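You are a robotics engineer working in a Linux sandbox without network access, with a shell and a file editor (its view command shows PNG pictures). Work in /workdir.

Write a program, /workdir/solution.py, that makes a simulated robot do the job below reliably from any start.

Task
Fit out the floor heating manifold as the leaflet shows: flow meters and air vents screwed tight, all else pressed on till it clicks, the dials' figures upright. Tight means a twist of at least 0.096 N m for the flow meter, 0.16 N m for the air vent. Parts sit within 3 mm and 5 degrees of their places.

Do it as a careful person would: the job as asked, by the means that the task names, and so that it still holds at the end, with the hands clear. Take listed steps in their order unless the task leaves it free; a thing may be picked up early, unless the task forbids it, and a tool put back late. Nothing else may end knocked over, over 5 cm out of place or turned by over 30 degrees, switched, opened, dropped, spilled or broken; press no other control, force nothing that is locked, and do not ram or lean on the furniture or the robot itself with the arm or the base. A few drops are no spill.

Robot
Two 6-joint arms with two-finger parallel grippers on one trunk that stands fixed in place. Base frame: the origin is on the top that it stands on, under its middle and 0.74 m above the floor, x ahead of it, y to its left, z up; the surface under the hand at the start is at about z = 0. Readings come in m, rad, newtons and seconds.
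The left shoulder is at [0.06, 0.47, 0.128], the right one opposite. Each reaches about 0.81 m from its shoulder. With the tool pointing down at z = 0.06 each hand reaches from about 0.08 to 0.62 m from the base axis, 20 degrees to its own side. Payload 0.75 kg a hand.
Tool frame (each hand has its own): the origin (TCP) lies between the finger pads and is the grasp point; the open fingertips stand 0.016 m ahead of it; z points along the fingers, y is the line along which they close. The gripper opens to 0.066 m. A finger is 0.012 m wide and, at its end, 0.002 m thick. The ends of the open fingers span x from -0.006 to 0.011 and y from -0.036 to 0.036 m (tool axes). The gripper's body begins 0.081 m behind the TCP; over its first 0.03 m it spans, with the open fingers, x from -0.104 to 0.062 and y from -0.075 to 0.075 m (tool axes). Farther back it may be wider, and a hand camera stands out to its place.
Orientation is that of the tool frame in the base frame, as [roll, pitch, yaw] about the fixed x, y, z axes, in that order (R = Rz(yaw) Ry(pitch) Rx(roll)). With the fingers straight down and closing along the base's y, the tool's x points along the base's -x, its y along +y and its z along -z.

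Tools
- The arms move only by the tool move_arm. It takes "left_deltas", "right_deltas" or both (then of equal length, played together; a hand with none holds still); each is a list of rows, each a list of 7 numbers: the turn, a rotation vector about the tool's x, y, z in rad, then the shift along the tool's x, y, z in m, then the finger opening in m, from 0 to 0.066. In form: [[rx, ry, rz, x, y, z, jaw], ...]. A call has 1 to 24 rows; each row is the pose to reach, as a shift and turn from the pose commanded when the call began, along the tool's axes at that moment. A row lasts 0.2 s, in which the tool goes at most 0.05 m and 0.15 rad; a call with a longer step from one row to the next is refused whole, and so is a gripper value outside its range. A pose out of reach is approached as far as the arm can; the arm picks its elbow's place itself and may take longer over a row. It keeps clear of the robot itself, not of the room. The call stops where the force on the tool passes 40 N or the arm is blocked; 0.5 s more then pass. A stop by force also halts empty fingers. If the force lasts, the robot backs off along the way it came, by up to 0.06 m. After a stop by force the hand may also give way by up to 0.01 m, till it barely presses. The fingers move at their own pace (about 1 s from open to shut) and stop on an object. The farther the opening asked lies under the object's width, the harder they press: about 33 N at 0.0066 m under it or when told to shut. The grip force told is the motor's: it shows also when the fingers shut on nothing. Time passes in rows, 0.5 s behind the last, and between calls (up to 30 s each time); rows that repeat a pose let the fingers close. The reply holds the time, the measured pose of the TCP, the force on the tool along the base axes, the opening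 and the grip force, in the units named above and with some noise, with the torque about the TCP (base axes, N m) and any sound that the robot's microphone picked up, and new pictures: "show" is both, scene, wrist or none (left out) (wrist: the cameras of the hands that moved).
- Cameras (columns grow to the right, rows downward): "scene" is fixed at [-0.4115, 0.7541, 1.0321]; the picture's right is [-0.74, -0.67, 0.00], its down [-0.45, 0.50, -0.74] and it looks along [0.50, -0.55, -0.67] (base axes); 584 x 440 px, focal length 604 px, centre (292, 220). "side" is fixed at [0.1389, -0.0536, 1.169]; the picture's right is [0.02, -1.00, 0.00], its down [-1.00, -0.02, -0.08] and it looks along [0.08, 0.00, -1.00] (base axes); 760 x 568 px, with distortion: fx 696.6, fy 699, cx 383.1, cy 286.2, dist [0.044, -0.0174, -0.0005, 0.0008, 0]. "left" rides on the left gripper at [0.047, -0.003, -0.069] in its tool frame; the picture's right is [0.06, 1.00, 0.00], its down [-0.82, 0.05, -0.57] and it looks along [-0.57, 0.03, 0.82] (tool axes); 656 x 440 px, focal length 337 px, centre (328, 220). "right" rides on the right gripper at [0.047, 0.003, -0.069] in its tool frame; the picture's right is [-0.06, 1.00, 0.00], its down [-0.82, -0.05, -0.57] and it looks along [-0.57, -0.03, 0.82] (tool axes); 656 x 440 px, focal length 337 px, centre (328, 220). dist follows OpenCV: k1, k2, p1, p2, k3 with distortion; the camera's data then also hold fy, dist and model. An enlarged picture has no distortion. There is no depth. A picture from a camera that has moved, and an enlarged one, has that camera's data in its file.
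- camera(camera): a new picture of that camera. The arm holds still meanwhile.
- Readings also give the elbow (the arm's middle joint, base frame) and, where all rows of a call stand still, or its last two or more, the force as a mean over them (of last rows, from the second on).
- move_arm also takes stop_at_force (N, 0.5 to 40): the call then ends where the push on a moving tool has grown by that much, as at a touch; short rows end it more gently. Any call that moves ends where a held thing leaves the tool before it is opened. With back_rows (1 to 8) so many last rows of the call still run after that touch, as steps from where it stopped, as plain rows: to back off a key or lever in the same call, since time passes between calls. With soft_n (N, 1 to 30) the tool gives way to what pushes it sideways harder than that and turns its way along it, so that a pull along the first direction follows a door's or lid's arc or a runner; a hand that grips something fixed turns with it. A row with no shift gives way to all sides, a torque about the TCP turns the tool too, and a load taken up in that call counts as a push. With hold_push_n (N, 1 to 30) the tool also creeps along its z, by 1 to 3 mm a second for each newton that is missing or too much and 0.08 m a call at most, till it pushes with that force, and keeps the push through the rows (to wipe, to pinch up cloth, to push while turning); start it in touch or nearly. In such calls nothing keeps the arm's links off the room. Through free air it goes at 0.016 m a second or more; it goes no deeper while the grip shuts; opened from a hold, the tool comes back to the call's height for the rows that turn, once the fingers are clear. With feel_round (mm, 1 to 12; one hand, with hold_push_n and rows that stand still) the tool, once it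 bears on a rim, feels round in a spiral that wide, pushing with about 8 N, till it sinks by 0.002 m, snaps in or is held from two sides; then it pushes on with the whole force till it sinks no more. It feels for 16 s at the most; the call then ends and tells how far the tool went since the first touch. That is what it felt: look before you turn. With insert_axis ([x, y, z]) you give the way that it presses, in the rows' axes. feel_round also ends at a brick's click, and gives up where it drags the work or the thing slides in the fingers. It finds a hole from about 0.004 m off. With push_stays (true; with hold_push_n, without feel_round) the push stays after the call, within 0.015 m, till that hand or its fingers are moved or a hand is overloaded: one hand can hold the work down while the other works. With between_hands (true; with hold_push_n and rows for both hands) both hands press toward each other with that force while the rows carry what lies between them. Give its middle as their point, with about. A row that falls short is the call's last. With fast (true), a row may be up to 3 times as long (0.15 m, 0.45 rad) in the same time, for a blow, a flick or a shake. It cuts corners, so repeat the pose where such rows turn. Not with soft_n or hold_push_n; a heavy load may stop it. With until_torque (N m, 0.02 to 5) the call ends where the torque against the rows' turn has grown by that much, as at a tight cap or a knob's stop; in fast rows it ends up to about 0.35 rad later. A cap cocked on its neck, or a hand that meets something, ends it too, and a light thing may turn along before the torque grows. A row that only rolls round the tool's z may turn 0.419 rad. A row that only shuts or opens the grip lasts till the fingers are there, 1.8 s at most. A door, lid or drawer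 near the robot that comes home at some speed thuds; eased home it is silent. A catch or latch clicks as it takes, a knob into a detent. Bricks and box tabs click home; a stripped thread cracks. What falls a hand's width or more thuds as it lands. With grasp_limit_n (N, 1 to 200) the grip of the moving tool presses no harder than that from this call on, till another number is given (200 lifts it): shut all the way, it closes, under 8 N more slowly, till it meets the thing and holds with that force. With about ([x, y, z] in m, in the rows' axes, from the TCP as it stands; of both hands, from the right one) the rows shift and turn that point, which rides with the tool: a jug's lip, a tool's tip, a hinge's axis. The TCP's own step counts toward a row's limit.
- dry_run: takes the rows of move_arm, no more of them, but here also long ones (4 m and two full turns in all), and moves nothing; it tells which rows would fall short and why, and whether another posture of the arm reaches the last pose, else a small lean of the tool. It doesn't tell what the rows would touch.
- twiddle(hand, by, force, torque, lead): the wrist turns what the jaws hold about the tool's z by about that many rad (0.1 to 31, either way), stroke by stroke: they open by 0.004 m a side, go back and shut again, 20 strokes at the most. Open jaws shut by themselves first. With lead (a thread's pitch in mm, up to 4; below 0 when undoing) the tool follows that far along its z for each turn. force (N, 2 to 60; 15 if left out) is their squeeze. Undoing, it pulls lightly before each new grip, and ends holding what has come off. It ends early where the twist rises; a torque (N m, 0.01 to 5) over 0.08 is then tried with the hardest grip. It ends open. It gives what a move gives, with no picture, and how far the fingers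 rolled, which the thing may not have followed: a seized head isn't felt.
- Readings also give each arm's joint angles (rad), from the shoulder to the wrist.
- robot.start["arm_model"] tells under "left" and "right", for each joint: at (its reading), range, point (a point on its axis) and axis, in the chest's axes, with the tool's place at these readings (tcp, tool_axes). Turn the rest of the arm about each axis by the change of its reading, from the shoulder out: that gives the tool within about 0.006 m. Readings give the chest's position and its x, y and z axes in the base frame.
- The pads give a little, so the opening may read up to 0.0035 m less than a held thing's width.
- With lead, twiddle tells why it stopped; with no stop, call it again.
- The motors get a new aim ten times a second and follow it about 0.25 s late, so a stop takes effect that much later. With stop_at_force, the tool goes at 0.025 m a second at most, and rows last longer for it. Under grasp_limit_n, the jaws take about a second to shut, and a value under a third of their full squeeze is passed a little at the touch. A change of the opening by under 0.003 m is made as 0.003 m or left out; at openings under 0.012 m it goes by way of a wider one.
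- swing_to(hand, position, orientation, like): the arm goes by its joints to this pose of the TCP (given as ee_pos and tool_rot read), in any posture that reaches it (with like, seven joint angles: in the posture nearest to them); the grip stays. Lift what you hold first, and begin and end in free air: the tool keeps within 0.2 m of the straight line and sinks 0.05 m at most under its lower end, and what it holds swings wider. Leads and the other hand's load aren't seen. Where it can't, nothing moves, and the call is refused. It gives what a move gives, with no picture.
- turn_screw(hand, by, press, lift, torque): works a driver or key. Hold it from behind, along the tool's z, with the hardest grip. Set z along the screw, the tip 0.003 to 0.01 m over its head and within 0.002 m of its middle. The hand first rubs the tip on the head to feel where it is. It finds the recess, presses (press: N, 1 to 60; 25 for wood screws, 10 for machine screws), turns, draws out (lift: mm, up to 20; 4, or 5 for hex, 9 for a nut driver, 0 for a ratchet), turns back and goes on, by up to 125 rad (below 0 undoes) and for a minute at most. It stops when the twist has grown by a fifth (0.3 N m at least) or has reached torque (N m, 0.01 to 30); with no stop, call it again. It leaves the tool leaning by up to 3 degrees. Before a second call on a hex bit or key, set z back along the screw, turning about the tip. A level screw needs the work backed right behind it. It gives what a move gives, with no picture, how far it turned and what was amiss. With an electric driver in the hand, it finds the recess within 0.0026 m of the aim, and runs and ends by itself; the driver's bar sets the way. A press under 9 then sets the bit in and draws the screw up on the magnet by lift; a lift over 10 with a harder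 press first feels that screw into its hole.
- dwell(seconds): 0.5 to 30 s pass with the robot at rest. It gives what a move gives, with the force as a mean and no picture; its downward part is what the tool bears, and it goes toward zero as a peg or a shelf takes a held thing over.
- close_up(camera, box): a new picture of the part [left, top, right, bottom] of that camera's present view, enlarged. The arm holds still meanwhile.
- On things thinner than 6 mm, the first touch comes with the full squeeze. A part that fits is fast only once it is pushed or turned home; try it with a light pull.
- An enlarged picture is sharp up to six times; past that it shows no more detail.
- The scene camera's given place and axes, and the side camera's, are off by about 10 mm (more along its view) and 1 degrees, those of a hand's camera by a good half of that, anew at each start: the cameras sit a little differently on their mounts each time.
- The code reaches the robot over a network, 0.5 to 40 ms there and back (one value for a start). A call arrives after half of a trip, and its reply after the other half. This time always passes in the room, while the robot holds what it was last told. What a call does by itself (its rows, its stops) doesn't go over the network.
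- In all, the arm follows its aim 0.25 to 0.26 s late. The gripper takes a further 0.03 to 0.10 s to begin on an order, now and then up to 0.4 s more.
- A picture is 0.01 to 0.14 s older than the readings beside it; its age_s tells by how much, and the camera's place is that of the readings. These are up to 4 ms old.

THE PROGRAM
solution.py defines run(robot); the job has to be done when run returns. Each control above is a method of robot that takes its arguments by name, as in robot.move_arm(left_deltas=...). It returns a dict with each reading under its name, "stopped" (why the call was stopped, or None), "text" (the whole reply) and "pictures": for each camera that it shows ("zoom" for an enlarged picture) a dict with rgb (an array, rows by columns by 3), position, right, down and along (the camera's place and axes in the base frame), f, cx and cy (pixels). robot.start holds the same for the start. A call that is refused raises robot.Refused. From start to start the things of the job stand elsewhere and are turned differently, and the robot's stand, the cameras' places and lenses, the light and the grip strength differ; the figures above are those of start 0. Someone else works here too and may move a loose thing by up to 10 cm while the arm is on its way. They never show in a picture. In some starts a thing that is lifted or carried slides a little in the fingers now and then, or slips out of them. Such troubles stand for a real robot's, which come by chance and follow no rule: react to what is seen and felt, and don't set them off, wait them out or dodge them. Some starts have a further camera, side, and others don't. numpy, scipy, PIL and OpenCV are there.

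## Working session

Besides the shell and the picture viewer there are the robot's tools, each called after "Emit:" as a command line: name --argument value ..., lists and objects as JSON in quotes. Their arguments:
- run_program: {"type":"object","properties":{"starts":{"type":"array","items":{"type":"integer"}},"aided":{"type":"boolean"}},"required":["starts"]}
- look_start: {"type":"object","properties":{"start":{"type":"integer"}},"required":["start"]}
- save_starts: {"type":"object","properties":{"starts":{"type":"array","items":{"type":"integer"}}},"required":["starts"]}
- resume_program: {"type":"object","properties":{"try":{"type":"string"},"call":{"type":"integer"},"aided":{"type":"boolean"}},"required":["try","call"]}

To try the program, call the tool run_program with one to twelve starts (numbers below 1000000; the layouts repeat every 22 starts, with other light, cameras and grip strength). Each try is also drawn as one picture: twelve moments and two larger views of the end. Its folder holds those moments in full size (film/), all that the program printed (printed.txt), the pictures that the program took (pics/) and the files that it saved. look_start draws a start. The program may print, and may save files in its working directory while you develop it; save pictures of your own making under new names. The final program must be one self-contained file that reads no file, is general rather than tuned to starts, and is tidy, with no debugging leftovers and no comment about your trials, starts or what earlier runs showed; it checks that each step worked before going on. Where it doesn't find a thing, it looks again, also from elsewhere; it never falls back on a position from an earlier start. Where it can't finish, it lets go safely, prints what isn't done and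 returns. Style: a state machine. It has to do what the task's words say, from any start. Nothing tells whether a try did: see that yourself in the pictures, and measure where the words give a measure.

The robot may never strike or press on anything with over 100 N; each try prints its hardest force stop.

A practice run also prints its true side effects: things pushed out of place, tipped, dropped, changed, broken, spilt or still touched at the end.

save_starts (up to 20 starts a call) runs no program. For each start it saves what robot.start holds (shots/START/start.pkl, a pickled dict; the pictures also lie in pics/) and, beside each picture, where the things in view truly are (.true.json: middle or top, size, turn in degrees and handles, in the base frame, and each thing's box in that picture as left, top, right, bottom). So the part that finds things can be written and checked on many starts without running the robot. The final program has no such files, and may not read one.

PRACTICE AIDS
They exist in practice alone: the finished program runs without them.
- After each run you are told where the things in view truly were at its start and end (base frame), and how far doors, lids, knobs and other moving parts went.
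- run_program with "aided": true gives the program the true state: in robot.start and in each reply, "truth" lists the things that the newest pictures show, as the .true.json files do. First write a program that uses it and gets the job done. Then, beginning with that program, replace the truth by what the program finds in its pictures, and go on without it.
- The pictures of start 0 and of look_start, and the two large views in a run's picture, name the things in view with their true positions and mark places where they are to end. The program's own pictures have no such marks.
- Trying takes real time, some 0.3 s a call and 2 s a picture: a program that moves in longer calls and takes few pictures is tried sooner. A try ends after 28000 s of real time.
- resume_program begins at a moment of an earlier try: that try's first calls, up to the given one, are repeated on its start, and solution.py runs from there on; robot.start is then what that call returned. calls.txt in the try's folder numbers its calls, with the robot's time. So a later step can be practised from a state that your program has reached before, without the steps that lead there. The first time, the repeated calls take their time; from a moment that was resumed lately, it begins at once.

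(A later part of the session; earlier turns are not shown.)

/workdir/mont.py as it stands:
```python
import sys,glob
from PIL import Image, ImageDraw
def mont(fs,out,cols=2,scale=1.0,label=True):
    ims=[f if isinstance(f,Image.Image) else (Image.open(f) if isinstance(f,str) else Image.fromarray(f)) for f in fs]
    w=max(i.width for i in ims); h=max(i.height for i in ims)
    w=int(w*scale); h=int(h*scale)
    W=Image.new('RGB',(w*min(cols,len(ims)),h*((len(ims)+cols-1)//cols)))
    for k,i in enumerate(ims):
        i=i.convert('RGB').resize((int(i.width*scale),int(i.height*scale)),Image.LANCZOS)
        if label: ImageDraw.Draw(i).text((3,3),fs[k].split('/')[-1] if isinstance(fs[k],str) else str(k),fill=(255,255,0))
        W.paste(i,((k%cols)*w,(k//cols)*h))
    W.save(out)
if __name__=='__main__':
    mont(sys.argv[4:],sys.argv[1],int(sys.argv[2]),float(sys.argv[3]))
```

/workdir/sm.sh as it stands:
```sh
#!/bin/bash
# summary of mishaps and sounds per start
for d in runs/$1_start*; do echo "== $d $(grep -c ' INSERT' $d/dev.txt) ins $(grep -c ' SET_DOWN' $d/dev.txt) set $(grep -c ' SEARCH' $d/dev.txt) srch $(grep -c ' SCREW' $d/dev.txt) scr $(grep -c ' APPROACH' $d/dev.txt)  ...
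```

Emit:
run_program --starts '[15,108,109,101,102,104,105,106,107,110,111,112]' --aided true

```text
start 15: the program ran to its end; ended at 1800 s after 1400 calls; force stops 0; side effects: none; picture: runs/036_start15/film.png
truly, at the start (base frame, m): flow meter middle [0.221, -0.068, 0.011], turned -115.0 degrees; locking collar middle [0.538, -0.272, 0.008], turned 8.0 degrees; adapter ring middle [0.569, -0.521, 0.006], turned -32.0 degrees; valve actuator middle [0.344, -0.462, 0.026], turned -45.0 degrees; flow meter middle [0.218, 0.039, 0.011], turned -131.0 degrees; locking collar middle [0.274, -0.342, 0.008], turned 169.0 degrees; adapter ring middle [0.499, -0.134, 0.006], turned 167.0 degrees; valve actuator middle [0.51, -0.349, 0.026], turned -159.0 degrees; flow meter middle [0.547, 0.287, 0.011], turned 15.0 degrees; locking collar middle [0.167, -0.32, 0.008], turned -76.0 degrees; adapter ring middle [0.485, -0.216, 0.006], turned -107.0 degrees; valve actuator middle [0.185, -0.224, 0.026], turned -162.0 degrees; flow meter middle [0.476, 0.117, 0.011], turned -162.0 degrees; locking collar middle [0.545, -0.215, 0.008], turned 70.0 degrees; adapter ring middle [0.678, -0.353, 0.006], turned -125.0 degrees; valve actuator middle [0.278, -0.554, 0.026], turned 50.0 degrees
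truly, at the end (base frame, m): flow meter middle [0.415, -0.095, 0.134], turned -156.0 degrees; locking collar middle [0.415, -0.145, 0.121], turned 8.0 degrees; adapter ring middle [0.315, -0.145, 0.104], turned 28.0 degrees; valve actuator middle [0.315, -0.095, 0.128], turned 15.0 degrees; flow meter middle [0.415, -0.045, 0.134], turned -149.0 degrees; locking collar middle [0.415, 0.005, 0.121], turned -1.0 degrees; adapter ring middle [0.315, 0.005, 0.104], turned 77.0 degrees; valve actuator middle [0.315, -0.145, 0.128], turned -109.0 degrees; flow meter middle [0.415, -0.145, 0.134], turned 138.0 degrees; locking collar middle [0.415, -0.095, 0.121], turned -77.0 degrees; adapter ring middle [0.315, -0.045, 0.104], turned -137.0 degrees; valve actuator middle [0.315, -0.045, 0.128], turned -162.0 degrees; flow meter middle [0.415, 0.005, 0.134], turned 104.0 degrees; locking collar middle [0.415, -0.045, 0.121], turned 111.0 degrees; adapter ring middle [0.315, -0.095, 0.104], turned 81.0 degrees; valve actuator middle [0.315, 0.005, 0.128], turned 141.0 degrees
The manifold is fitted out.

start 108: the program ran to its end; ended at 1514 s after 1182 calls; force stops 0; side effects: none; picture: runs/036_start108/film.png
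truly, at the start (base frame, m): flow meter middle [0.23, 0.039, 0.011], turned -176.0 degrees; locking collar middle [0.205, -0.494, 0.008], turned 36.0 degrees; adapter ring middle [0.197, -0.592, 0.006], turned 114.0 degrees; valve actuator middle [0.187, -0.295, 0.026], turned -159.0 degrees; flow meter middle [0.182, 0.108, 0.011], turned 120.0 degrees; locking collar middle [0.318, -0.59, 0.008], turned -112.0 degrees; adapter ring middle [0.595, -0.476, 0.006], turned 101.0 degrees; valve actuator middle [0.423, -0.447, 0.026], turned -83.0 degrees; flow meter middle [0.432, 0.104, 0.011], turned 83.0 degrees; locking collar middle [0.463, -0.552, 0.008], turned 81.0 degrees; adapter ring middle [0.299, -0.495, 0.006], turned 64.0 degrees; valve actuator middle [0.515, -0.348, 0.026], turned -141.0 degrees; flow meter middle [0.549, 0.045, 0.011], turned -67.0 degrees; locking collar middle [0.197, -0.112, 0.008], turned -141.0 degrees; adapter ring middle [0.53, -0.208, 0.006], turned -28.0 degrees; valve actuator middle [0.436, -0.659, 0.026], turned 88.0 degrees
truly, at the end (base frame, m): flow meter middle [0.415, -0.045, 0.134], turned 75.0 degrees; locking collar middle [0.415, -0.145, 0.121], turned 87.0 degrees; adapter ring middle [0.315, -0.045, 0.104], turned -146.0 degrees; valve actuator middle [0.315, -0.045, 0.128], turned -159.0 degrees; flow meter middle [0.415, -0.095, 0.134], turned 160.0 degrees; locking collar middle [0.415, -0.195, 0.121], turned -43.0 degrees; adapter ring middle [0.315, -0.195, 0.104], turned 151.0 degrees; valve actuator middle [0.315, -0.095, 0.128], turned -33.0 degrees; flow meter middle [0.415, -0.195, 0.134], turned 63.0 degrees; locking collar middle [0.415, -0.045, 0.121], turned 171.0 degrees; adapter ring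 middle [0.315, -0.095, 0.104], turned 124.0 degrees; valve actuator middle [0.315, -0.195, 0.128], turned -101.0 degrees; flow meter middle [0.415, -0.145, 0.134], turned -85.0 degrees; locking collar middle [0.415, -0.095, 0.121], turned -91.0 degrees; adapter ring middle [0.315, -0.145, 0.104], turned -28.0 degrees; valve actuator middle [0.315, -0.145, 0.128], turned 168.0 degrees
The manifold is fitted out.

start 109: the program ran to its end; ended at 1453 s after 1147 calls; force stops 0; side effects: none; picture: runs/036_start109/film.png
truly, at the start (base frame, m): flow meter middle [0.454, 0.098, 0.011], turned 168.0 degrees; locking collar middle [0.344, -0.463, 0.008], turned 0.0 degrees; adapter ring middle [0.108, -0.297, 0.006], turned -180.0 degrees; valve actuator middle [0.384, -0.396, 0.026], turned 171.0 degrees; flow meter middle [0.243, 0.298, 0.011], turned -4.0 degrees; locking collar middle [0.384, -0.564, 0.008], turned 89.0 degrees; adapter ring middle [0.219, -0.387, 0.006], turned 71.0 degrees; valve actuator middle [0.62, -0.51, 0.026], turned -55.0 degrees; flow meter middle [0.338, 0.283, 0.011], turned -176.0 degrees; locking collar middle [0.292, -0.384, 0.008], turned -74.0 degrees; adapter ring middle [0.203, -0.136, 0.006], turned -89.0 degrees; valve actuator middle [0.231, -0.534, 0.026], turned 151.0 degrees; flow meter middle [0.236, 0.148, 0.011], turned 135.0 degrees; locking collar middle [0.51, -0.117, 0.008], turned 106.0 degrees; adapter ring middle [0.463, -0.433, 0.006], turned -58.0 degrees; valve actuator middle [0.59, -0.401, 0.026], turned -116.0 degrees
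truly, at the end (base frame, m): flow meter middle [0.415, -0.045, 0.134], turned -166.0 degrees; locking collar middle [0.415, -0.145, 0.121], turned 50.0 degrees; adapter ring middle [0.315, -0.095, 0.104], turned 159.0 degrees; valve actuator middle [0.315, -0.095, 0.128], turned -129.0 degrees; flow meter middle [0.415, -0.145, 0.134], turned 149.0 degrees; locking collar middle [0.415, -0.195, 0.121], turned 158.0 degrees; adapter ring middle [0.315, -0.045, 0.104], turned 72.0 degrees; valve actuator middle [0.315, -0.195, 0.128], turned 5.0 degrees; flow meter middle [0.415, -0.195, 0.134], turned 106.0 degrees; locking collar middle [0.415, -0.095, 0.121], turned 26.0 degrees; adapter ring middle [0.315, -0.145, 0.104], turned -110.0 degrees; valve actuator middle [0.315, -0.045, 0.128], turned -129.0 degrees; flow meter middle [0.415, -0.095, 0.134], turned 163.0 degrees; locking collar middle [0.415, -0.045, 0.121], turned 66.0 degrees; adapter ring middle [0.315, -0.195, 0.104], turned -8.0 degrees; valve actuator middle [0.315, -0.145, 0.128], turned -66.0 degrees
The manifold is fitted out.

start 101: the program ran to its end; ended at 1701 s after 1243 calls; force stops 0; side effects: none; picture: runs/036_start101/film.png
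truly, at the start (base frame, m): flow meter middle [0.209, -0.049, 0.011], turned 179.0 degrees; locking collar middle [0.51, -0.163, 0.008], turned -22.0 degrees; adapter ring middle [0.513, -0.23, 0.006], turned 49.0 degrees; valve actuator middle [0.349, -0.392, 0.026], turned 132.0 degrees; flow meter middle [0.441, 0.4, 0.011], turned 171.0 degrees; locking collar middle [0.178, -0.169, 0.008], turned -147.0 degrees; adapter ring middle [0.503, -0.48, 0.006], turned 118.0 degrees; valve actuator middle [0.492, -0.355, 0.026], turned -42.0 degrees; flow meter middle [0.534, 0.117, 0.011], turned 65.0 degrees; locking collar middle [0.196, 0.059, 0.008], turned 122.0 degrees; adapter ring middle [0.37, -0.255, 0.006], turned 44.0 degrees; valve actuator middle [0.42, -0.532, 0.026], turned 88.0 degrees; flow meter middle [0.532, 0.043, 0.011], turned 18.0 degrees; locking collar middle [0.561, -0.291, 0.008], turned 5.0 degrees; adapter ring middle [0.221, -0.248, 0.006], turned 72.0 degrees; valve actuator middle [0.196, -0.388, 0.026], turned 104.0 degrees
truly, at the end (base frame, m): flow meter middle [0.415, 0.055, 0.134], turned -86.0 degrees; locking collar middle [0.415, 0.005, 0.121], turned -112.0 degrees; adapter ring middle [0.315, -0.095, 0.104], turned 69.0 degrees; valve actuator middle [0.315, -0.045, 0.128], turned -178.0 degrees; flow meter middle [0.415, 0.005, 0.134], turned 152.0 degrees; locking collar middle [0.415, -0.095, 0.121], turned 92.0 degrees; adapter ring middle [0.315, -0.045, 0.104], turned 179.0 degrees; valve actuator middle [0.315, 0.055, 0.128], turned 7.0 degrees; flow meter middle [0.415, -0.045, 0.134], turned 180.0 degrees; locking collar middle [0.415, 0.055, 0.121], turned 153.0 degrees; adapter ring middle [0.315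, 0.005, 0.104], turned -76.0 degrees; valve actuator middle [0.315, -0.095, 0.128], turned 158.0 degrees; locking collar middle [0.415, -0.045, 0.121], turned 55.0 degrees; valve actuator middle [0.315, 0.005, 0.128], turned 3.0 degrees; air vent middle [0.415, -0.155, 0.134], turned -28.0 degrees; red thermometer middle [0.415, 0.118, 0.121], turned -89.0 degrees
The manifold is fitted out.

start 102: the program ran to its end; ended at 1572 s after 1233 calls; force stops 1, the hardest at 40 N; side effects: none; picture: runs/036_start102/film.png
truly, at the start (base frame, m): flow meter middle [0.246, -0.179, 0.017], turned 133.0 degrees; locking collar middle [0.16, -0.131, 0.008], turned -126.0 degrees; adapter ring middle [0.54, -0.478, 0.006], turned 37.0 degrees; valve actuator middle [0.19, -0.323, 0.026], turned 4.0 degrees; flow meter middle [0.346, 0.104, 0.011], turned 69.0 degrees; locking collar middle [0.517, -0.196, 0.008], turned -159.0 degrees; adapter ring middle [0.35, -0.641, 0.006], turned -37.0 degrees; valve actuator middle [0.375, -0.457, 0.026], turned -70.0 degrees; flow meter middle [0.308, 0.269, 0.011], turned -118.0 degrees; locking collar middle [0.536, -0.37, 0.008], turned 72.0 degrees; adapter ring middle [0.512, -0.3, 0.006], turned -145.0 degrees; valve actuator middle [0.511, -0.598, 0.026], turned 41.0 degrees; flow meter middle [0.427, 0.302, 0.011], turned 94.0 degrees; locking collar middle [0.229, -0.083, 0.008], turned 96.0 degrees; adapter ring middle [0.217, -0.557, 0.006], turned 66.0 degrees; valve actuator middle [0.631, -0.399, 0.026], turned -16.0 degrees
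truly, at the end (base frame, m): flow meter middle [0.415, -0.045, 0.134], turned 91.0 degrees; locking collar middle [0.415, -0.095, 0.121], turned 64.0 degrees; adapter ring middle [0.315, -0.045, 0.104], turned 98.0 degrees; valve actuator middle [0.315, -0.045, 0.128], turned 13.0 degrees; flow meter middle [0.415, -0.195, 0.134], turned 93.0 degrees; locking collar middle [0.415, -0.045, 0.121], turned -179.0 degrees; adapter ring middle [0.315, -0.195, 0.104], turned 42.0 degrees; valve actuator middle [0.315, -0.095, 0.128], turned -10.0 degrees; flow meter middle [0.415, -0.095, 0.134], turned 179.0 degrees; locking collar middle [0.415, -0.195, 0.121], turned 132.0 degrees; adapter ring middle [0.315, -0.095, 0.104], turned -115.0 degrees; valve actuator middle [0.315, -0.145, 0.128], turned 121.0 degrees; flow meter middle [0.415, -0.145, 0.134], turned 85.0 degrees; locking collar middle [0.415, -0.145, 0.121], turned -3.0 degrees; adapter ring middle [0.315, -0.145, 0.104], turned 146.0 degrees; valve actuator middle [0.315, -0.195, 0.128], turned 24.0 degrees
The manifold is fitted out.

start 104: the program ran to its end; ended at 1066 s after 459 calls; force stops 0; side effects: none; picture: runs/036_start104/film.png
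truly, at the start (base frame, m): flow meter middle [0.451, 0.186, 0.011], turned -98.0 degrees; locking collar middle [0.116, -0.031, 0.008], turned -101.0 degrees; adapter ring middle [0.074, -0.319, 0.006], turned 125.0 degrees; valve actuator middle [0.233, -0.341, 0.026], turned 80.0 degrees; flow meter middle [0.384, -0.065, 0.011], turned 86.0 degrees; locking collar middle [0.516, -0.321, 0.008], turned -2.0 degrees; adapter ring middle [0.489, -0.422, 0.006], turned 80.0 degrees; valve actuator middle [0.412, -0.266, 0.026], turned 47.0 degrees; flow meter middle [0.472, 0.379, 0.011], turned 72.0 degrees; locking collar middle [0.261, -0.538, 0.008], turned 45.0 degrees; adapter ring middle [0.327, -0.277, 0.006], turned 139.0 degrees; valve actuator middle [0.416, -0.174, 0.026], turned -146.0 degrees; flow meter middle [0.375, 0.169, 0.011], turned 14.0 degrees; locking collar middle [0.44, 0.004, 0.008], turned 61.0 degrees; adapter ring middle [0.397, -0.354, 0.006], turned 17.0 degrees; valve actuator middle [0.094, -0.172, 0.026], turned -122.0 degrees
truly, at the end (base frame, m): flow meter middle [0.315, -0.095, 0.134], turned 28.0 degrees; locking collar middle [0.116, -0.031, 0.008], turned -101.0 degrees; adapter ring middle [0.074, -0.319, 0.006], turned 125.0 degrees; valve actuator middle [0.233, -0.341, 0.026], turned 80.0 degrees; flow meter middle [0.371, -0.091, 0.011], turned 27.0 degrees; locking collar middle [0.516, -0.321, 0.008], turned -2.0 degrees; adapter ring middle [0.489, -0.422, 0.006], turned 80.0 degrees; valve actuator middle [0.412, -0.266, 0.026], turned 47.0 degrees; flow meter middle [0.315, -0.045, 0.134], turned 25.0 degrees; locking collar middle [0.261, -0.538, 0.008], turned 45.0 degrees; adapter ring middle [0.327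, -0.277, 0.006], turned 139.0 degrees; valve actuator middle [0.416, -0.174, 0.026], turned -146.0 degrees; flow meter middle [0.315, 0.055, 0.134], turned -131.0 degrees; locking collar middle [0.44, 0.004, 0.008], turned 61.0 degrees; adapter ring middle [0.397, -0.354, 0.006], turned 17.0 degrees; valve actuator middle [0.094, -0.172, 0.026], turned -122.0 degrees
Not done: flow meter 2, locking collar 1, locking collar 2, locking collar 3, locking collar 4, air vent on the flow bar, air vent on the return bar, adapter ring 1, adapter ring 2, adapter ring 3, adapter ring 4, valve actuator 1, valve actuator 2, valve actuator 3, valve actuator 4, red dial on the flow bar, blue dial on the return bar

start 105: the program ran to its end; ended at 1901 s after 1464 calls; force stops 3, the hardest at 41 N; side effects: none; picture: runs/036_start105/film.png
truly, at the start (base frame, m): flow meter middle [0.28, 0.248, 0.011], turned 53.0 degrees; locking collar middle [0.503, -0.021, 0.008], turned 42.0 degrees; adapter ring middle [0.22, -0.259, 0.006], turned -98.0 degrees; valve actuator middle [0.194, -0.437, 0.026], turned 41.0 degrees; flow meter middle [0.459, 0.208, 0.011], turned -76.0 degrees; locking collar middle [0.472, -0.154, 0.008], turned -53.0 degrees; adapter ring middle [0.513, -0.373, 0.006], turned 66.0 degrees; valve actuator middle [0.125, -0.298, 0.026], turned -152.0 degrees; flow meter middle [0.496, 0.321, 0.011], turned 51.0 degrees; locking collar middle [0.425, -0.265, 0.008], turned 96.0 degrees; adapter ring middle [0.138, 0.012, 0.006], turned -98.0 degrees; valve actuator middle [0.352, -0.342, 0.026], turned 52.0 degrees; flow meter middle [0.2, 0.408, 0.011], turned 52.0 degrees; locking collar middle [0.147, -0.188, 0.008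], turned -165.0 degrees; adapter ring middle [0.375, -0.421, 0.006], turned 100.0 degrees; valve actuator middle [0.442, -0.4, 0.026], turned 148.0 degrees
truly, at the end (base frame, m): flow meter middle [0.365, 0.005, 0.134], turned 127.0 degrees; locking collar middle [0.365, 0.055, 0.121], turned 23.0 degrees; adapter ring middle [0.265, 0.005, 0.104], turned -78.0 degrees; valve actuator middle [0.265, 0.105, 0.128], turned 141.0 degrees; flow meter middle [0.365, 0.105, 0.134], turned -58.0 degrees; locking collar middle [0.365, 0.005, 0.121], turned -2.0 degrees; adapter ring middle [0.265, 0.105, 0.104], turned 170.0 degrees; valve actuator middle [0.265, 0.055, 0.128], turned -142.0 degrees; flow meter middle [0.365, -0.045, 0.134], turned 65.0 degrees; locking collar middle [0.365, 0.105, 0.121], turned 85.0 degrees; adapter ring middle [0.265, 0.055, 0.104], turned 152.0 degrees; valve actuator middle [0.265, 0.005, 0.128], turned 101.0 degrees; flow meter middle [0.365, 0.055, 0.134], turned 165.0 degrees; locking collar middle [0.365, -0.045, 0.121], turned 75.0 degrees; adapter ring middle [0.265, -0.045, 0.104], turned 150.0 degrees; valve actuator middle [0.265, -0.045, 0.128], turned -162.0 degrees
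The manifold is fitted out.

start 106: the program ran to its end; ended at 1615 s after 1250 calls; force stops 0; side effects: none; picture: runs/036_start106/film.png
truly, at the start (base frame, m): flow meter middle [0.088, 0.029, 0.011], turned -123.0 degrees; locking collar middle [0.454, -0.599, 0.008], turned -166.0 degrees; adapter ring middle [0.264, -0.447, 0.006], turned 134.0 degrees; valve actuator middle [0.427, -0.335, 0.026], turned 49.0 degrees; flow meter middle [0.461, -0.065, 0.011], turned 17.0 degrees; locking collar middle [0.417, -0.449, 0.008], turned -37.0 degrees; adapter ring middle [0.182, -0.442, 0.006], turned -113.0 degrees; valve actuator middle [0.33, -0.594, 0.026], turned 176.0 degrees; flow meter middle [0.118, 0.129, 0.011], turned -70.0 degrees; locking collar middle [0.292, -0.373, 0.008], turned -90.0 degrees; adapter ring middle [0.038, -0.2, 0.006], turned 35.0 degrees; valve actuator middle [0.516, -0.441, 0.026], turned -43.0 degrees; flow meter middle [0.193, 0.096, 0.011], turned 110.0 degrees; locking collar middle [0.441, -0.154, 0.008], turned -176.0 degrees; adapter ring middle [0.334, -0.466, 0.006], turned 180.0 degrees; valve actuator middle [0.429, -0.218, 0.026], turned 135.0 degrees
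truly, at the end (base frame, m): flow meter middle [0.315, -0.195, 0.134], turned 30.0 degrees; locking collar middle [0.315, -0.195, 0.121], turned -96.0 degrees; adapter ring middle [0.215, -0.045, 0.104], turned -166.0 degrees; valve actuator middle [0.215, -0.095, 0.128], turned 99.0 degrees; flow meter middle [0.315, -0.045, 0.134], turned 133.0 degrees; locking collar middle [0.315, -0.095, 0.121], turned 23.0 degrees; adapter ring middle [0.215, -0.195, 0.104], turned -52.0 degrees; valve actuator middle [0.215, -0.045, 0.128], turned -94.0 degrees; flow meter middle [0.315, -0.145, 0.134], turned 45.0 degrees; locking collar middle [0.315, -0.045, 0.121], turned -49.0 degrees; adapter ring middle [0.215, -0.145, 0.104], turned 35.0 degrees; valve actuator middle [0.215, -0.195, 0.128], turned 121.0 degrees; flow meter middle [0.315, -0.095, 0.134], turned -175.0 degrees; locking collar middle [0.315, -0.145, 0.121], turned -175.0 degrees; adapter ring middle [0.215, -0.095, 0.104], turned -110.0 degrees; valve actuator middle [0.215, -0.145, 0.128], turned 174.0 degrees
The manifold is fitted out.

start 107: the program ran to its end; ended at 1648 s after 1255 calls; force stops 2, the hardest at 46 N; side effects: none; picture: runs/036_start107/film.png
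truly, at the start (base frame, m): flow meter middle [0.205, 0.263, 0.011], turned 117.0 degrees; locking collar middle [0.669, -0.466, 0.008], turned -156.0 degrees; adapter ring middle [0.121, -0.225, 0.006], turned -60.0 degrees; valve actuator middle [0.298, -0.523, 0.026], turned -6.0 degrees; flow meter middle [0.189, 0.14, 0.011], turned 75.0 degrees; locking collar middle [0.518, -0.21, 0.008], turned -156.0 degrees; adapter ring middle [0.349, -0.35, 0.006], turned -60.0 degrees; valve actuator middle [0.479, -0.406, 0.026], turned 99.0 degrees; flow meter middle [0.271, 0.276, 0.011], turned 13.0 degrees; locking collar middle [0.572, -0.402, 0.008], turned 169.0 degrees; adapter ring middle [0.241, -0.587, 0.006], turned 28.0 degrees; valve actuator middle [0.645, -0.392, 0.026], turned 134.0 degrees; flow meter middle [0.194, 0.091, 0.011], turned -180.0 degrees; locking collar middle [0.524, -0.117, 0.008], turned 89.0 degrees; adapter ring middle [0.515, -0.272, 0.006], turned 23.0 degrees; valve actuator middle [0.392, -0.57, 0.026], turned -176.0 degrees
truly, at the end (base frame, m): flow meter middle [0.415, -0.195, 0.134], turned -13.0 degrees; locking collar middle [0.415, -0.045, 0.121], turned -65.0 degrees; adapter ring middle [0.315, -0.045, 0.104], turned -71.0 degrees; valve actuator middle [0.315, -0.045, 0.128], turned 64.0 degrees; flow meter middle [0.415, -0.095, 0.134], turned 108.0 degrees; locking collar middle [0.415, -0.145, 0.121], turned -146.0 degrees; adapter ring middle [0.315, -0.095, 0.104], turned 80.0 degrees; valve actuator middle [0.315, -0.145, 0.128], turned 178.0 degrees; flow meter middle [0.415, -0.145, 0.134], turned 115.0 degrees; locking collar middle [0.415, -0.095, 0.121], turned 111.0 degrees; adapter ring middle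 [0.315, -0.195, 0.104], turned 108.0 degrees; valve actuator middle [0.315, -0.195, 0.128], turned -26.0 degrees; flow meter middle [0.415, -0.045, 0.134], turned 40.0 degrees; locking collar middle [0.415, -0.195, 0.121], turned 39.0 degrees; adapter ring middle [0.315, -0.145, 0.104], turned 43.0 degrees; valve actuator middle [0.315, -0.095, 0.128], turned -96.0 degrees
The manifold is fitted out.

start 110: the program ran to its end; ended at 1575 s after 1207 calls; force stops 0; side effects: none; picture: runs/036_start110/film.png
truly, at the start (base frame, m): flow meter middle [0.203, 0.189, 0.011], turned 111.0 degrees; locking collar middle [0.432, -0.198, 0.008], turned -36.0 degrees; adapter ring middle [0.2, -0.521, 0.006], turned 142.0 degrees; valve actuator middle [0.314, -0.332, 0.026], turned -107.0 degrees; flow meter middle [0.39, 0.144, 0.011], turned 7.0 degrees; locking collar middle [0.022, -0.325, 0.008], turned 106.0 degrees; adapter ring middle [0.473, -0.265, 0.006], turned -71.0 degrees; valve actuator middle [0.088, -0.099, 0.026], turned -144.0 degrees; flow meter middle [0.126, 0.033, 0.011], turned 94.0 degrees; locking collar middle [0.114, -0.199, 0.008], turned -94.0 degrees; adapter ring middle [0.236, -0.414, 0.006], turned -52.0 degrees; valve actuator middle [0.514, -0.378, 0.026], turned -165.0 degrees; flow meter middle [0.397, 0.083, 0.011], turned -25.0 degrees; locking collar middle [0.301, -0.264, 0.008], turned 27.0 degrees; adapter ring middle [0.159, -0.309, 0.006], turned -172.0 degrees; valve actuator middle [0.345, -0.5, 0.026], turned -139.0 degrees
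truly, at the end (base frame, m): flow meter middle [0.315, 0.055, 0.134], turned 29.0 degrees; locking collar middle [0.315, 0.005, 0.121], turned -174.0 degrees; adapter ring middle [0.215, 0.055, 0.104], turned 44.0 degrees; valve actuator middle [0.215, -0.045, 0.128], turned -67.0 degrees; flow meter middle [0.315, -0.045, 0.134], turned 19.0 degrees; locking collar middle [0.315, 0.055, 0.121], turned -104.0 degrees; adapter ring middle [0.215, -0.095, 0.104], turned -5.0 degrees; valve actuator middle [0.215, -0.095, 0.128], turned -164.0 degrees; flow meter middle [0.315, 0.005, 0.134], turned 24.0 degrees; locking collar middle [0.315, -0.045, 0.121], turned -113.0 degrees; adapter ring middle [0.215, 0.005, 0.104], turned -5.0 degrees; valve actuator middle [0.215, 0.055, 0.128], turned -105.0 degrees; flow meter middle [0.315, -0.095, 0.134], turned 96.0 degrees; locking collar middle [0.315, -0.095, 0.121], turned 37.0 degrees; adapter ring middle [0.215, -0.045, 0.104], turned -161.0 degrees; valve actuator middle [0.215, 0.005, 0.128], turned -55.0 degrees
The manifold is fitted out.

start 111: the program ran to its end; ended at 1851 s after 1400 calls; force stops 0; side effects: none; picture: runs/036_start111/film.png
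truly, at the start (base frame, m): flow meter middle [0.208, 0.054, 0.011], turned 27.0 degrees; locking collar middle [0.294, -0.419, 0.008], turned -175.0 degrees; adapter ring middle [0.183, -0.308, 0.006], turned -134.0 degrees; valve actuator middle [0.242, -0.482, 0.026], turned 159.0 degrees; flow meter middle [0.268, 0.148, 0.011], turned 107.0 degrees; locking collar middle [0.395, -0.342, 0.008], turned 36.0 degrees; adapter ring middle [0.269, -0.353, 0.006], turned -12.0 degrees; valve actuator middle [0.616, -0.455, 0.026], turned -79.0 degrees; flow meter middle [0.189, 0.303, 0.011], turned 53.0 degrees; locking collar middle [0.529, -0.031, 0.008], turned 175.0 degrees; adapter ring middle [0.518, -0.259, 0.006], turned -95.0 degrees; valve actuator middle [0.504, -0.352, 0.026], turned 89.0 degrees; flow meter middle [0.297, 0.315, 0.011], turned 122.0 degrees; locking collar middle [0.357, -0.461, 0.008], turned -79.0 degrees; adapter ring middle [0.53, -0.153, 0.006], turned 29.0 degrees; valve actuator middle [0.501, -0.471, 0.026], turned 105.0 degrees
truly, at the end (base frame, m): flow meter middle [0.415, -0.045, 0.134], turned -41.0 degrees; locking collar middle [0.415, -0.095, 0.121], turned -136.0 degrees; adapter ring middle [0.315, 0.005, 0.104], turned -28.0 degrees; valve actuator middle [0.315, 0.005, 0.128], turned -21.0 degrees; flow meter middle [0.415, -0.145, 0.134], turned 153.0 degrees; locking collar middle [0.415, -0.045, 0.121], turned 116.0 degrees; adapter ring middle [0.315, -0.045, 0.104], turned 18.0 degrees; valve actuator middle [0.315, -0.095, 0.128], turned -19.0 degrees; flow meter middle [0.415, -0.095, 0.134], turned 178.0 degrees; locking collar middle [0.415, 0.005, 0.121], turned 84.0 degrees; adapter ring middle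 [0.315, -0.095, 0.104], turned -54.0 degrees; valve actuator middle [0.315, -0.045, 0.128], turned 139.0 degrees; flow meter middle [0.415, 0.005, 0.134], turned 60.0 degrees; locking collar middle [0.415, -0.145, 0.121], turned -28.0 degrees; adapter ring middle [0.315, -0.145, 0.104], turned 39.0 degrees; valve actuator middle [0.315, -0.145, 0.128], turned 94.0 degrees
The manifold is fitted out.

start 112: the program ran to its end; ended at 1934 s after 1448 calls; force stops 0; side effects: none; picture: runs/036_start112/film.png
truly, at the start (base frame, m): flow meter middle [0.232, -0.095, 0.011], turned -168.0 degrees; locking collar middle [0.661, -0.338, 0.008], turned -58.0 degrees; adapter ring middle [0.433, -0.395, 0.006], turned -165.0 degrees; valve actuator middle [0.342, -0.375, 0.026], turned -8.0 degrees; flow meter middle [0.315, 0.272, 0.011], turned 7.0 degrees; locking collar middle [0.492, -0.35, 0.008], turned 171.0 degrees; adapter ring middle [0.257, -0.539, 0.006], turned 29.0 degrees; valve actuator middle [0.177, -0.195, 0.026], turned -150.0 degrees; flow meter middle [0.539, 0.158, 0.011], turned 64.0 degrees; locking collar middle [0.414, -0.468, 0.008], turned 91.0 degrees; adapter ring middle [0.194, -0.337, 0.006], turned -41.0 degrees; valve actuator middle [0.638, -0.409, 0.026], turned 178.0 degrees; flow meter middle [0.51, -0.134, 0.011], turned 76.0 degrees; locking collar middle [0.434, -0.582, 0.008], turned 14.0 degrees; adapter ring middle [0.514, -0.242, 0.006], turned 161.0 degrees; valve actuator middle [0.56, -0.466, 0.026], turned 53.0 degrees
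truly, at the end (base frame, m): flow meter middle [0.415, -0.095, 0.134], turned 138.0 degrees; locking collar middle [0.415, -0.045, 0.121], turned 1.0 degrees; adapter ring middle [0.315, -0.145, 0.104], turned -124.0 degrees; valve actuator middle [0.315, -0.095, 0.128], turned 42.0 degrees; flow meter middle [0.415, -0.195, 0.134], turned 51.0 degrees; locking collar middle [0.415, -0.195, 0.121], turned -148.0 degrees; adapter ring middle [0.315, -0.095, 0.104], turned 96.0 degrees; valve actuator middle [0.315, -0.045, 0.128], turned -160.0 degrees; flow meter middle [0.415, -0.045, 0.134], turned 70.0 degrees; locking collar middle [0.415, -0.095, 0.121], turned 40.0 degrees; valve actuator middle [0.315, -0.195, 0.128], turned -142.0 degrees; flow meter middle [0.415, -0.145, 0.134], turned 4.0 degrees; locking collar middle [0.415, -0.145, 0.121], turned 83.0 degrees; adapter ring middle [0.315, -0.195, 0.104], turned -176.0 degrees; valve actuator middle [0.315, -0.145, 0.128], turned 113.0 degrees; air vent middle [0.315, -0.255, 0.119], turned 86.0 degrees
The manifold is fitted out.
```

```bash
cd /workdir; ./sm.sh 036 170 10; grep -v "look [lr]\|   turn \|line z" runs/036_start104/dev.txt | cut -c1-200 | sed -n 1,400p | tail -170 | head -120
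```

```text
== runs/036_start101 20 ins 2 set 7 srch 6 scr 27 appr 28 sinks 14 snaps 77 free
== runs/036_start102 21 ins 5 set 2 srch 6 scr 27 appr 27 sinks 14 snaps 84 free
1454 #1139 !! Could not press the part till it clicks: stopped: stopped in row 2 (right hand): the force on the tool passed its limit at 40 N (the readings are from after
== runs/036_start104 3 ins 1 set 36 srch 3 scr 7 appr 6 sinks 0 snaps 34 free
323 #228 !! Could not take the part: the part is not in the grip.
== runs/036_start105 27 ins 7 set 6 srch 6 scr 31 appr 36 sinks 14 snaps 107 free
1436 #1087 !! Could not press the part till it clicks: stopped: stopped in row 2 (right hand): the force on the tool passed its limit at 40 N (the readings are from after
1474 #1112 !! Could not press the part till it clicks: stopped: stopped in row 6 (right hand): the force on the tool passed its limit at 41 N (the readings are from after
1512 #1138 !! Could not press the part till it clicks: stopped: stopped in row 6 (right hand): the force on the tool passed its limit at 41 N (the readings are from after
== runs/036_start106 20 ins 6 set 7 srch 6 scr 34 appr 27 sinks 14 snaps 101 free
1366 #1050       ! move_arm ['heard: thud', 'stopped in row 6 (right hand): the held thing left the tool; the commanded pose is now the measured one']
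1366 #1050 !! Could not bring the part over its seat: stopped: stopped in row 6 (right hand): the held thing left the tool; the commanded pose is now the measured one.
== runs/036_start107 20 ins 3 set 12 srch 8 scr 30 appr 27 sinks 14 snaps 88 free
167 #116       ! move_arm ['heard: thud', 'stopped in row 6 (left hand): the held thing left the tool; the commanded pose is now the measured one']
167 #116 !! Could not bring the part over its seat: stopped: stopped in row 6 (left hand): the held thing left the tool; the commanded pose is now the measured one.
469 #323 !! Could not screw the part tight: stopped: stopped in row 9 (right hand): the arm was blocked (hand on something outside); the commanded pose is now the measure
474 #329 !! Could not screw the part tight: stopped: stopped in row 3 (right hand): the force on the tool passed its limit at 44 N (the readings are from after the stop);
1417 #1070 !! Could not take the part: stopped: stopped in row 4 (right hand): the held thing left the tool; the commanded pose is now the measured one.
== runs/036_start108 20 ins 4 set 3 srch 6 scr 28 appr 28 sinks 14 snaps 92 free
== runs/036_start109 20 ins 2 set 3 srch 6 scr 25 appr 26 sinks 14 snaps 75 free
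== runs/036_start110 20 ins 3 set 10 srch 6 scr 27 appr 36 sinks 14 snaps 92 free
== runs/036_start111 21 ins 2 set 5 srch 6 scr 27 appr 49 sinks 14 snaps 96 free
1038 #756 !! Could not take the part: stopped: stopped in row 4 (left hand): the held thing left the tool; the commanded pose is now the measured one.
1103 #804 !! Could not bring the part over its seat: stopped: stopped in row 5 (right hand): the held thing left the tool; the commanded pose is now the measured one.
1458 #1093       ! move_arm ['heard: thud', 'stopped in row 6 (right hand): the held thing left the tool; the commanded pose is now the measured one']
1458 #1093 !! Could not bring the part over its seat: stopped: stopped in row 6 (right hand): the held thing left the tool; the commanded pose is now the measured one.
== runs/036_start112 20 ins 8 set 4 srch 6 scr 31 appr 50 sinks 14 snaps 98 free
56 #35       ! move_arm ['heard: thud', 'stopped in row 6 (left hand): the held thing left the tool; the commanded pose is now the measured one']
56 #35 !! Could not bring the part over its seat: stopped: stopped in row 6 (left hand): the held thing left the tool; the commanded pose is now the measured one.
80 #55       ! move_arm ['heard: thud', 'stopped in row 5 (right hand): the held thing left the tool; the commanded pose is now the measured one']
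80 #55 !! Could not lay the part on the table for another grip: stopped: stopped in row 5 (right hand): the held thing left the tool; the commanded pose is now the measur
659 #453       ! move_arm ['heard: thud', 'stopped in row 16 (left hand): the held thing left the tool; the commanded pose is now the measured one']
659 #453 !! Could not lay the part on the table for another grip: stopped: stopped in row 16 (left hand): the held thing left the tool; the commanded pose is now the meas
1064 #768       ! move_arm ['heard: thud', 'stopped in row 6 (left hand): the held thing left the tool; the commanded pose is now the measured one']
1064 #768 !! Could not lay the part on the table for another grip: stopped: stopped in row 6 (left hand): the held thing left the tool; the commanded pose is now the meas
== runs/036_start15 21 ins 5 set 11 srch 6 scr 29 appr 37 sinks 14 snaps 103 free
639 #470 !! Could not take the part: stopped: stopped in row 4 (left hand): the held thing left the tool; the commanded pose is now the measured one.
891 #661       ! move_arm ['heard: thud', 'stopped in row 7 (right hand): the held thing left the tool; the commanded pose is now the measured one']
891 #661 !! Could not bring the part over its seat: stopped: stopped in row 7 (right hand): the held thing left the tool; the commanded pose is now the measured one.
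341 #238     scan missing [1, 1, 1, 2, 1, 0, 1] interest 935 + [] - []
341 #238 SHOVE 
359 #252     scan missing [1, 1, 1, 2, 1, 0, 1] interest 1179 + ['flow meter [104. -71.  11.] tilt 96 d0.7'] - ['flow meter [118. -45.  11.] tilt 96 d0.6']
359 #252 PLAN 
359 #252   pick ('right', 'flow meter [104. -71.  11.] tilt 96 d0.7', 'lean -0 w62 relay', 'spin 110', 'score -2.7')
359 #252 APPROACH 
374 #255     scan missing [1, 1, 1, 2, 1, 0, 1] interest 1141 + [] - []
374 #255 PLAN 
374 #255   pick None
374 #255 SEARCH 
389 #258     scan missing [1, 1, 1, 2, 1, 0, 1] interest 850 + [] - []
389 #258 PLAN 
389 #258   pick None
389 #258 SEARCH 
403 #261     scan missing [1, 1, 1, 2, 1, 0, 1] interest 728 + [] - []
403 #261 PLAN 
403 #261   pick None
403 #261 SEARCH 
420 #264     scan missing [1, 1, 0, 1, 1, 0, 1] interest 567 + ['locking collar [  -2. -519.    8.] tilt 0 d11.6', 'adapter ring [ 226. -406.    6.] tilt 0 d7.0'] - []
420 #264 PLAN 
420 #264   pick None
420 #264 SEARCH 
439 #268     scan missing [0, 0, 0, 1, 1, 0, 1] interest 448 + ['air vent [145. 414.  15.] tilt 90 d5.5', 'flow meter [210. 398.  11.] tilt 96 d5.2'] - []
439 #268 PLAN 
439 #268   pick ('left', 'flow meter [210. 398.  11.] tilt 96 d5.2', 'lean -72 w16 ', 'spin 0', 'score 4.8')
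439 #268 APPROACH 
447 #271     scan missing [0, 0, 0, 1, 1, 0, 1] interest 448 + [] - []
447 #271 GRASP 
456 #280     held True 0.91/0.89/0.89 110 slid [ 0.  -0.4 -0.  -0.   0.  -0.3] mid [ 9.6 -0.1 13. ] lean -71.6 0.3 jaw 14.3
456 #280 CARRY 
464 #284     held True 0.73/0.72/0.72 111 slid [-0.4  1.1 -0.  -0.9 -0.5  0.1] mid [ 9.6  0.  13. ] lean -71.4 0.4 jaw 14.3
464 #284 INSERT flow meter 3
467 #288     held True 0.75/0.78/0.78 111 slid [-0.5  0.9 -0.  -0.7 -0.5  0.1] mid [ 9.6  0.  13. ] lean -71.4 0.5 jaw 14.3
474 #293       sink off [ 3.2 -3.9] rim +0.0 depth -0.2 at [ 2.2 -4. ] F [1.  0.3 6.8]
484 #301       sink off [0. 0.] rim +0.2 depth 4.8 at [-0.8 -0.2] F [ 3.1 -2.6  8.7]
485 #303     held True 0.74/0.74/0.74 111 slid [-0.2  0.6 -0.  -0.4 -0.3  0. ] mid [ 9.6 -0.  13. ] lean -71.5 0.5 jaw 14.3
485 #303 RELEASE 
488 #306 CHECK 
489 #308     seated flow meter 3 True 0.83 136 [-0.3  0.5  0.  -0.  -0.1  6.2]
489 #308 PLAN 
489 #308 SCREW flow meter 3
489 #308     strokes left lean -22 angle 110
489 #308     strokes right lean 0 angle 330
554 #350 CHECK 
555 #352     seated flow meter 3 True 0.87 127 [-0.1 -0.  -0.   0.2  0.1 -0.5]
555 #352 PLAN 
555 #352   pick None
555 #352 SEARCH 
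568 #355     scan missing [0, 0, 0, 1, 1, 0, 1] interest 483 + [] - ['flow meter [210. 400.  11.] tilt 96 d1.0']
568 #355 PLAN 
568 #355   pick None
568 #355 SEARCH 
584 #358     scan missing [0, 0, 0, 0, 1, 0, 1] interest 378 + ['adapter ring [-191. -299.    6.] tilt 0 d11.4'] - []
584 #358 PLAN 
584 #358   pick None
584 #358 SEARCH 
599 #361     scan missing [0, 0, 0, 0, 1, 0, 1] interest 292 + [] - []
599 #361 PLAN 
599 #361   pick None
599 #361 SEARCH 
617 #365     scan missing [0, 0, 0, 0, 1, 0, 0] interest 239 + ['blue dial [-111.  356.   18.] tilt 0 d5.8'] - []
617 #365 PLAN 
617 #365   pick None
617 #365 SEARCH 
634 #369     scan missing [0, 0, 0, 0, 1, 0, 0] interest 194 + [] - []
634 #369 PLAN 
634 #369   pick None
634 #369 SEARCH 
653 #373     scan missing [0, 0, 0, 0, 1, 0, 0] interest 155 + [] - []
653 #373 PLAN 
653 #373   pick None
653 #373 SEARCH 
672 #377     scan missing [0, 0, 0, 0, 1, 0, 0] interest 129 + [] - []
672 #377 PLAN 
672 #377   pick None
672 #377 SEARCH 
691 #380     scan missing [0, 0, 0, 0, 0, 0, 0] interest 98 + ['valve actuator [-170. -149.   26.] tilt 0 d6.4'] - []
691 #380 PLAN 
691 #380   pick None
691 #380 SEARCH 
704 #383     scan missing [0, 0, 0, 0, 1, 0, 0] interest 327 + [] - ['valve actuator [-170. -149.   26.] tilt 0 d6.4']
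704 #383 PLAN 
704 #383   pick None
704 #383 SEARCH 
719 #386     scan missing [0, 0, 0, 0, 0, 0, 0] interest 106 + ['valve actuator [-171. -152.   26.] tilt 0 d4.9'] - []
719 #386 PLAN 
719 #386   pick None
719 #386 SEARCH 
733 #389     scan missing [0, 0, 0, 0, 0, 0, 0] interest 89 + [] - []
733 #389 PLAN 
733 #389   pick None
733 #389 SEARCH 
748 #392     scan missing [0, 0, 0, 0, 0, 0, 0] interest 68 + [] - []
748 #392 PLAN 
748 #392   pick None
748 #392 SEARCH 
766 #396     scan missing [0, 0, 0, 0, 0, 0, 0] interest 54 + [] - []
766 #396 PLAN 
766 #396   pick None
766 #396 SEARCH 
780 #399     scan missing [0, 0, 0, 0, 0, 0, 0] interest 45 + [] - []
780 #399 PLAN 
780 #399   pick None
780 #399 SEARCH 
799 #403     scan missing [0, 0, 0, 0, 0, 0, 0] interest 39 + [] - []
799 #403 PLAN 
799 #403   pick None
799 #403 SEARCH 
817 #407     scan missing [0, 0, 0, 0, 0, 0, 0] interest 31 + [] - []
817 #407 PLAN 
817 #407   pick None
817 #407 SEARCH 
830 #410     scan missing [0, 0, 0, 0, 0, 0, 0] interest 28 + [] - []
830 #410 PLAN 
830 #410   pick None
830 #410 SEARCH 
847 #414     scan missing [0, 0, 0, 0, 1, 0, 0] interest 263 + [] - ['valve actuator [ 147. -246.   26.] tilt 0 d6.7']
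847 #414 PLAN 
847 #414   pick None
847 #414 SEARCH 
```

```bash
cd /workdir && grep -v "   turn " runs/036_start104/dev.txt | cut -c1-200 | awk -F'#' '{split($2,a," "); if (a[1]>=215 && a[1]<=256) print}'; ls runs/036_start104/o02[12345]*; python3 mont.py v/a.png 3 0.8 runs/036_start104/o02[2345]*_scan.jpg
```

```text
305 #216     look l 0.82 258 [-0.  -0.1 -0.   0.1 -0.2  0.2]
305 #216     seated flow meter 1 True 0.94 128 [-0.1 -0.5  0.   0.3 -0.2 -0.1]
305 #216 PLAN 
305 #216   pick ('right', 'flow meter [120. -45.  11.] tilt 96 d7.6', 'lean -130 w16 relay', 'spin 10', 'score -1.1')
305 #216 APPROACH 
314 #220     look r 0.71 185 [ 0.  -0.1 -0.1 -1.  -0.5 -1.1]
314 #220     scan missing [1, 1, 1, 2, 1, 0, 1] interest 926 + ['locking collar [175.  22.   8.] tilt 0 d1.6'] - ['locking collar [175.  24.   8.] tilt 0 d11.9', 'flow meter [-176.   57.   11.] tilt 9
314 #220 GRASP 
316 #223     look r 0.59 115 [ 0.1  0.2  0.  -0.1  0.1  0.2]
322 #227       line z 21.3 [-0.  -0.3 -0. ] F [0.  0.  1.4]
323 #228 !! Could not take the part: the part is not in the grip.
323 #228 RECOVER 
326 #232     look r 0.69 171 [ 0.  -0.  -0.1 -0.1 -0.  -0.3]
326 #232     scan missing [2, 1, 1, 2, 1, 0, 1] interest 1235 + [] - ['flow meter [120. -47.  11.] tilt 96 d0.7']
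326 #232 PLAN 
326 #232   pick None
326 #232 SEARCH 
330 #235     look r 0.83 796 [ 0.2 -0.1  0.1  0.6  0.3  0.4]
330 #235     scan missing [1, 1, 1, 2, 1, 0, 1] interest 938 + ['flow meter [119. -45.  11.] tilt 96 d5.9'] - []
330 #235 PLAN 
330 #235   pick ('right', 'flow meter [119. -45.  11.] tilt 96 d5.9', 'lean -110 w0 SHOVE [ -0. -48.   0.]', 'spin 0', 'score 0.7')
330 #235 APPROACH 
341 #238     look r free
341 #238     scan missing [1, 1, 1, 2, 1, 0, 1] interest 935 + [] - []
341 #238 SHOVE 
351 #244       line z 20.5 [-0.8 -0.5 -1.9] F [-1.  -1.8  1.5]
352 #245       line z 20.5 [ 0.9  0.2 -1.2] F [ 6.1  6.9 -1. ]
353 #246       line z 20.5 [ 0.2  1.9 -1.1] F [ 5.1  5.8 -2. ]
355 #247       line z 20.5 [ 0.2  0.8 -0.8] F [ 6.1  5.9 -1.9]
356 #248       line z 20.5 [ 1.4 -0.1 -0.2] F [ 6.5  6.  -1.1]
357 #249       line z 20.5 [1.5 0.  0.2] F [ 5.1  5.3 -0.5]
359 #252     look r free
359 #252     scan missing [1, 1, 1, 2, 1, 0, 1] interest 1179 + ['flow meter [104. -71.  11.] tilt 96 d0.7'] - ['flow meter [118. -45.  11.] tilt 96 d0.6']
359 #252 PLAN 
359 #252   pick ('right', 'flow meter [104. -71.  11.] tilt 96 d0.7', 'lean -0 w62 relay', 'spin 110', 'score -2.7')
359 #252 APPROACH 
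374 #255     look r free
374 #255     scan missing [1, 1, 1, 2, 1, 0, 1] interest 1141 + [] - []
374 #255 PLAN 
374 #255   pick None
374 #255 SEARCH 
runs/036_start104/o0216_seated.jpg
runs/036_start104/o0220_scan.jpg
runs/036_start104/o0232_scan.jpg
runs/036_start104/o0235_scan.jpg
runs/036_start104/o0238_scan.jpg
runs/036_start104/o0252_scan.jpg
runs/036_start104/o0255_scan.jpg
runs/036_start104/o0258_scan.jpg
```

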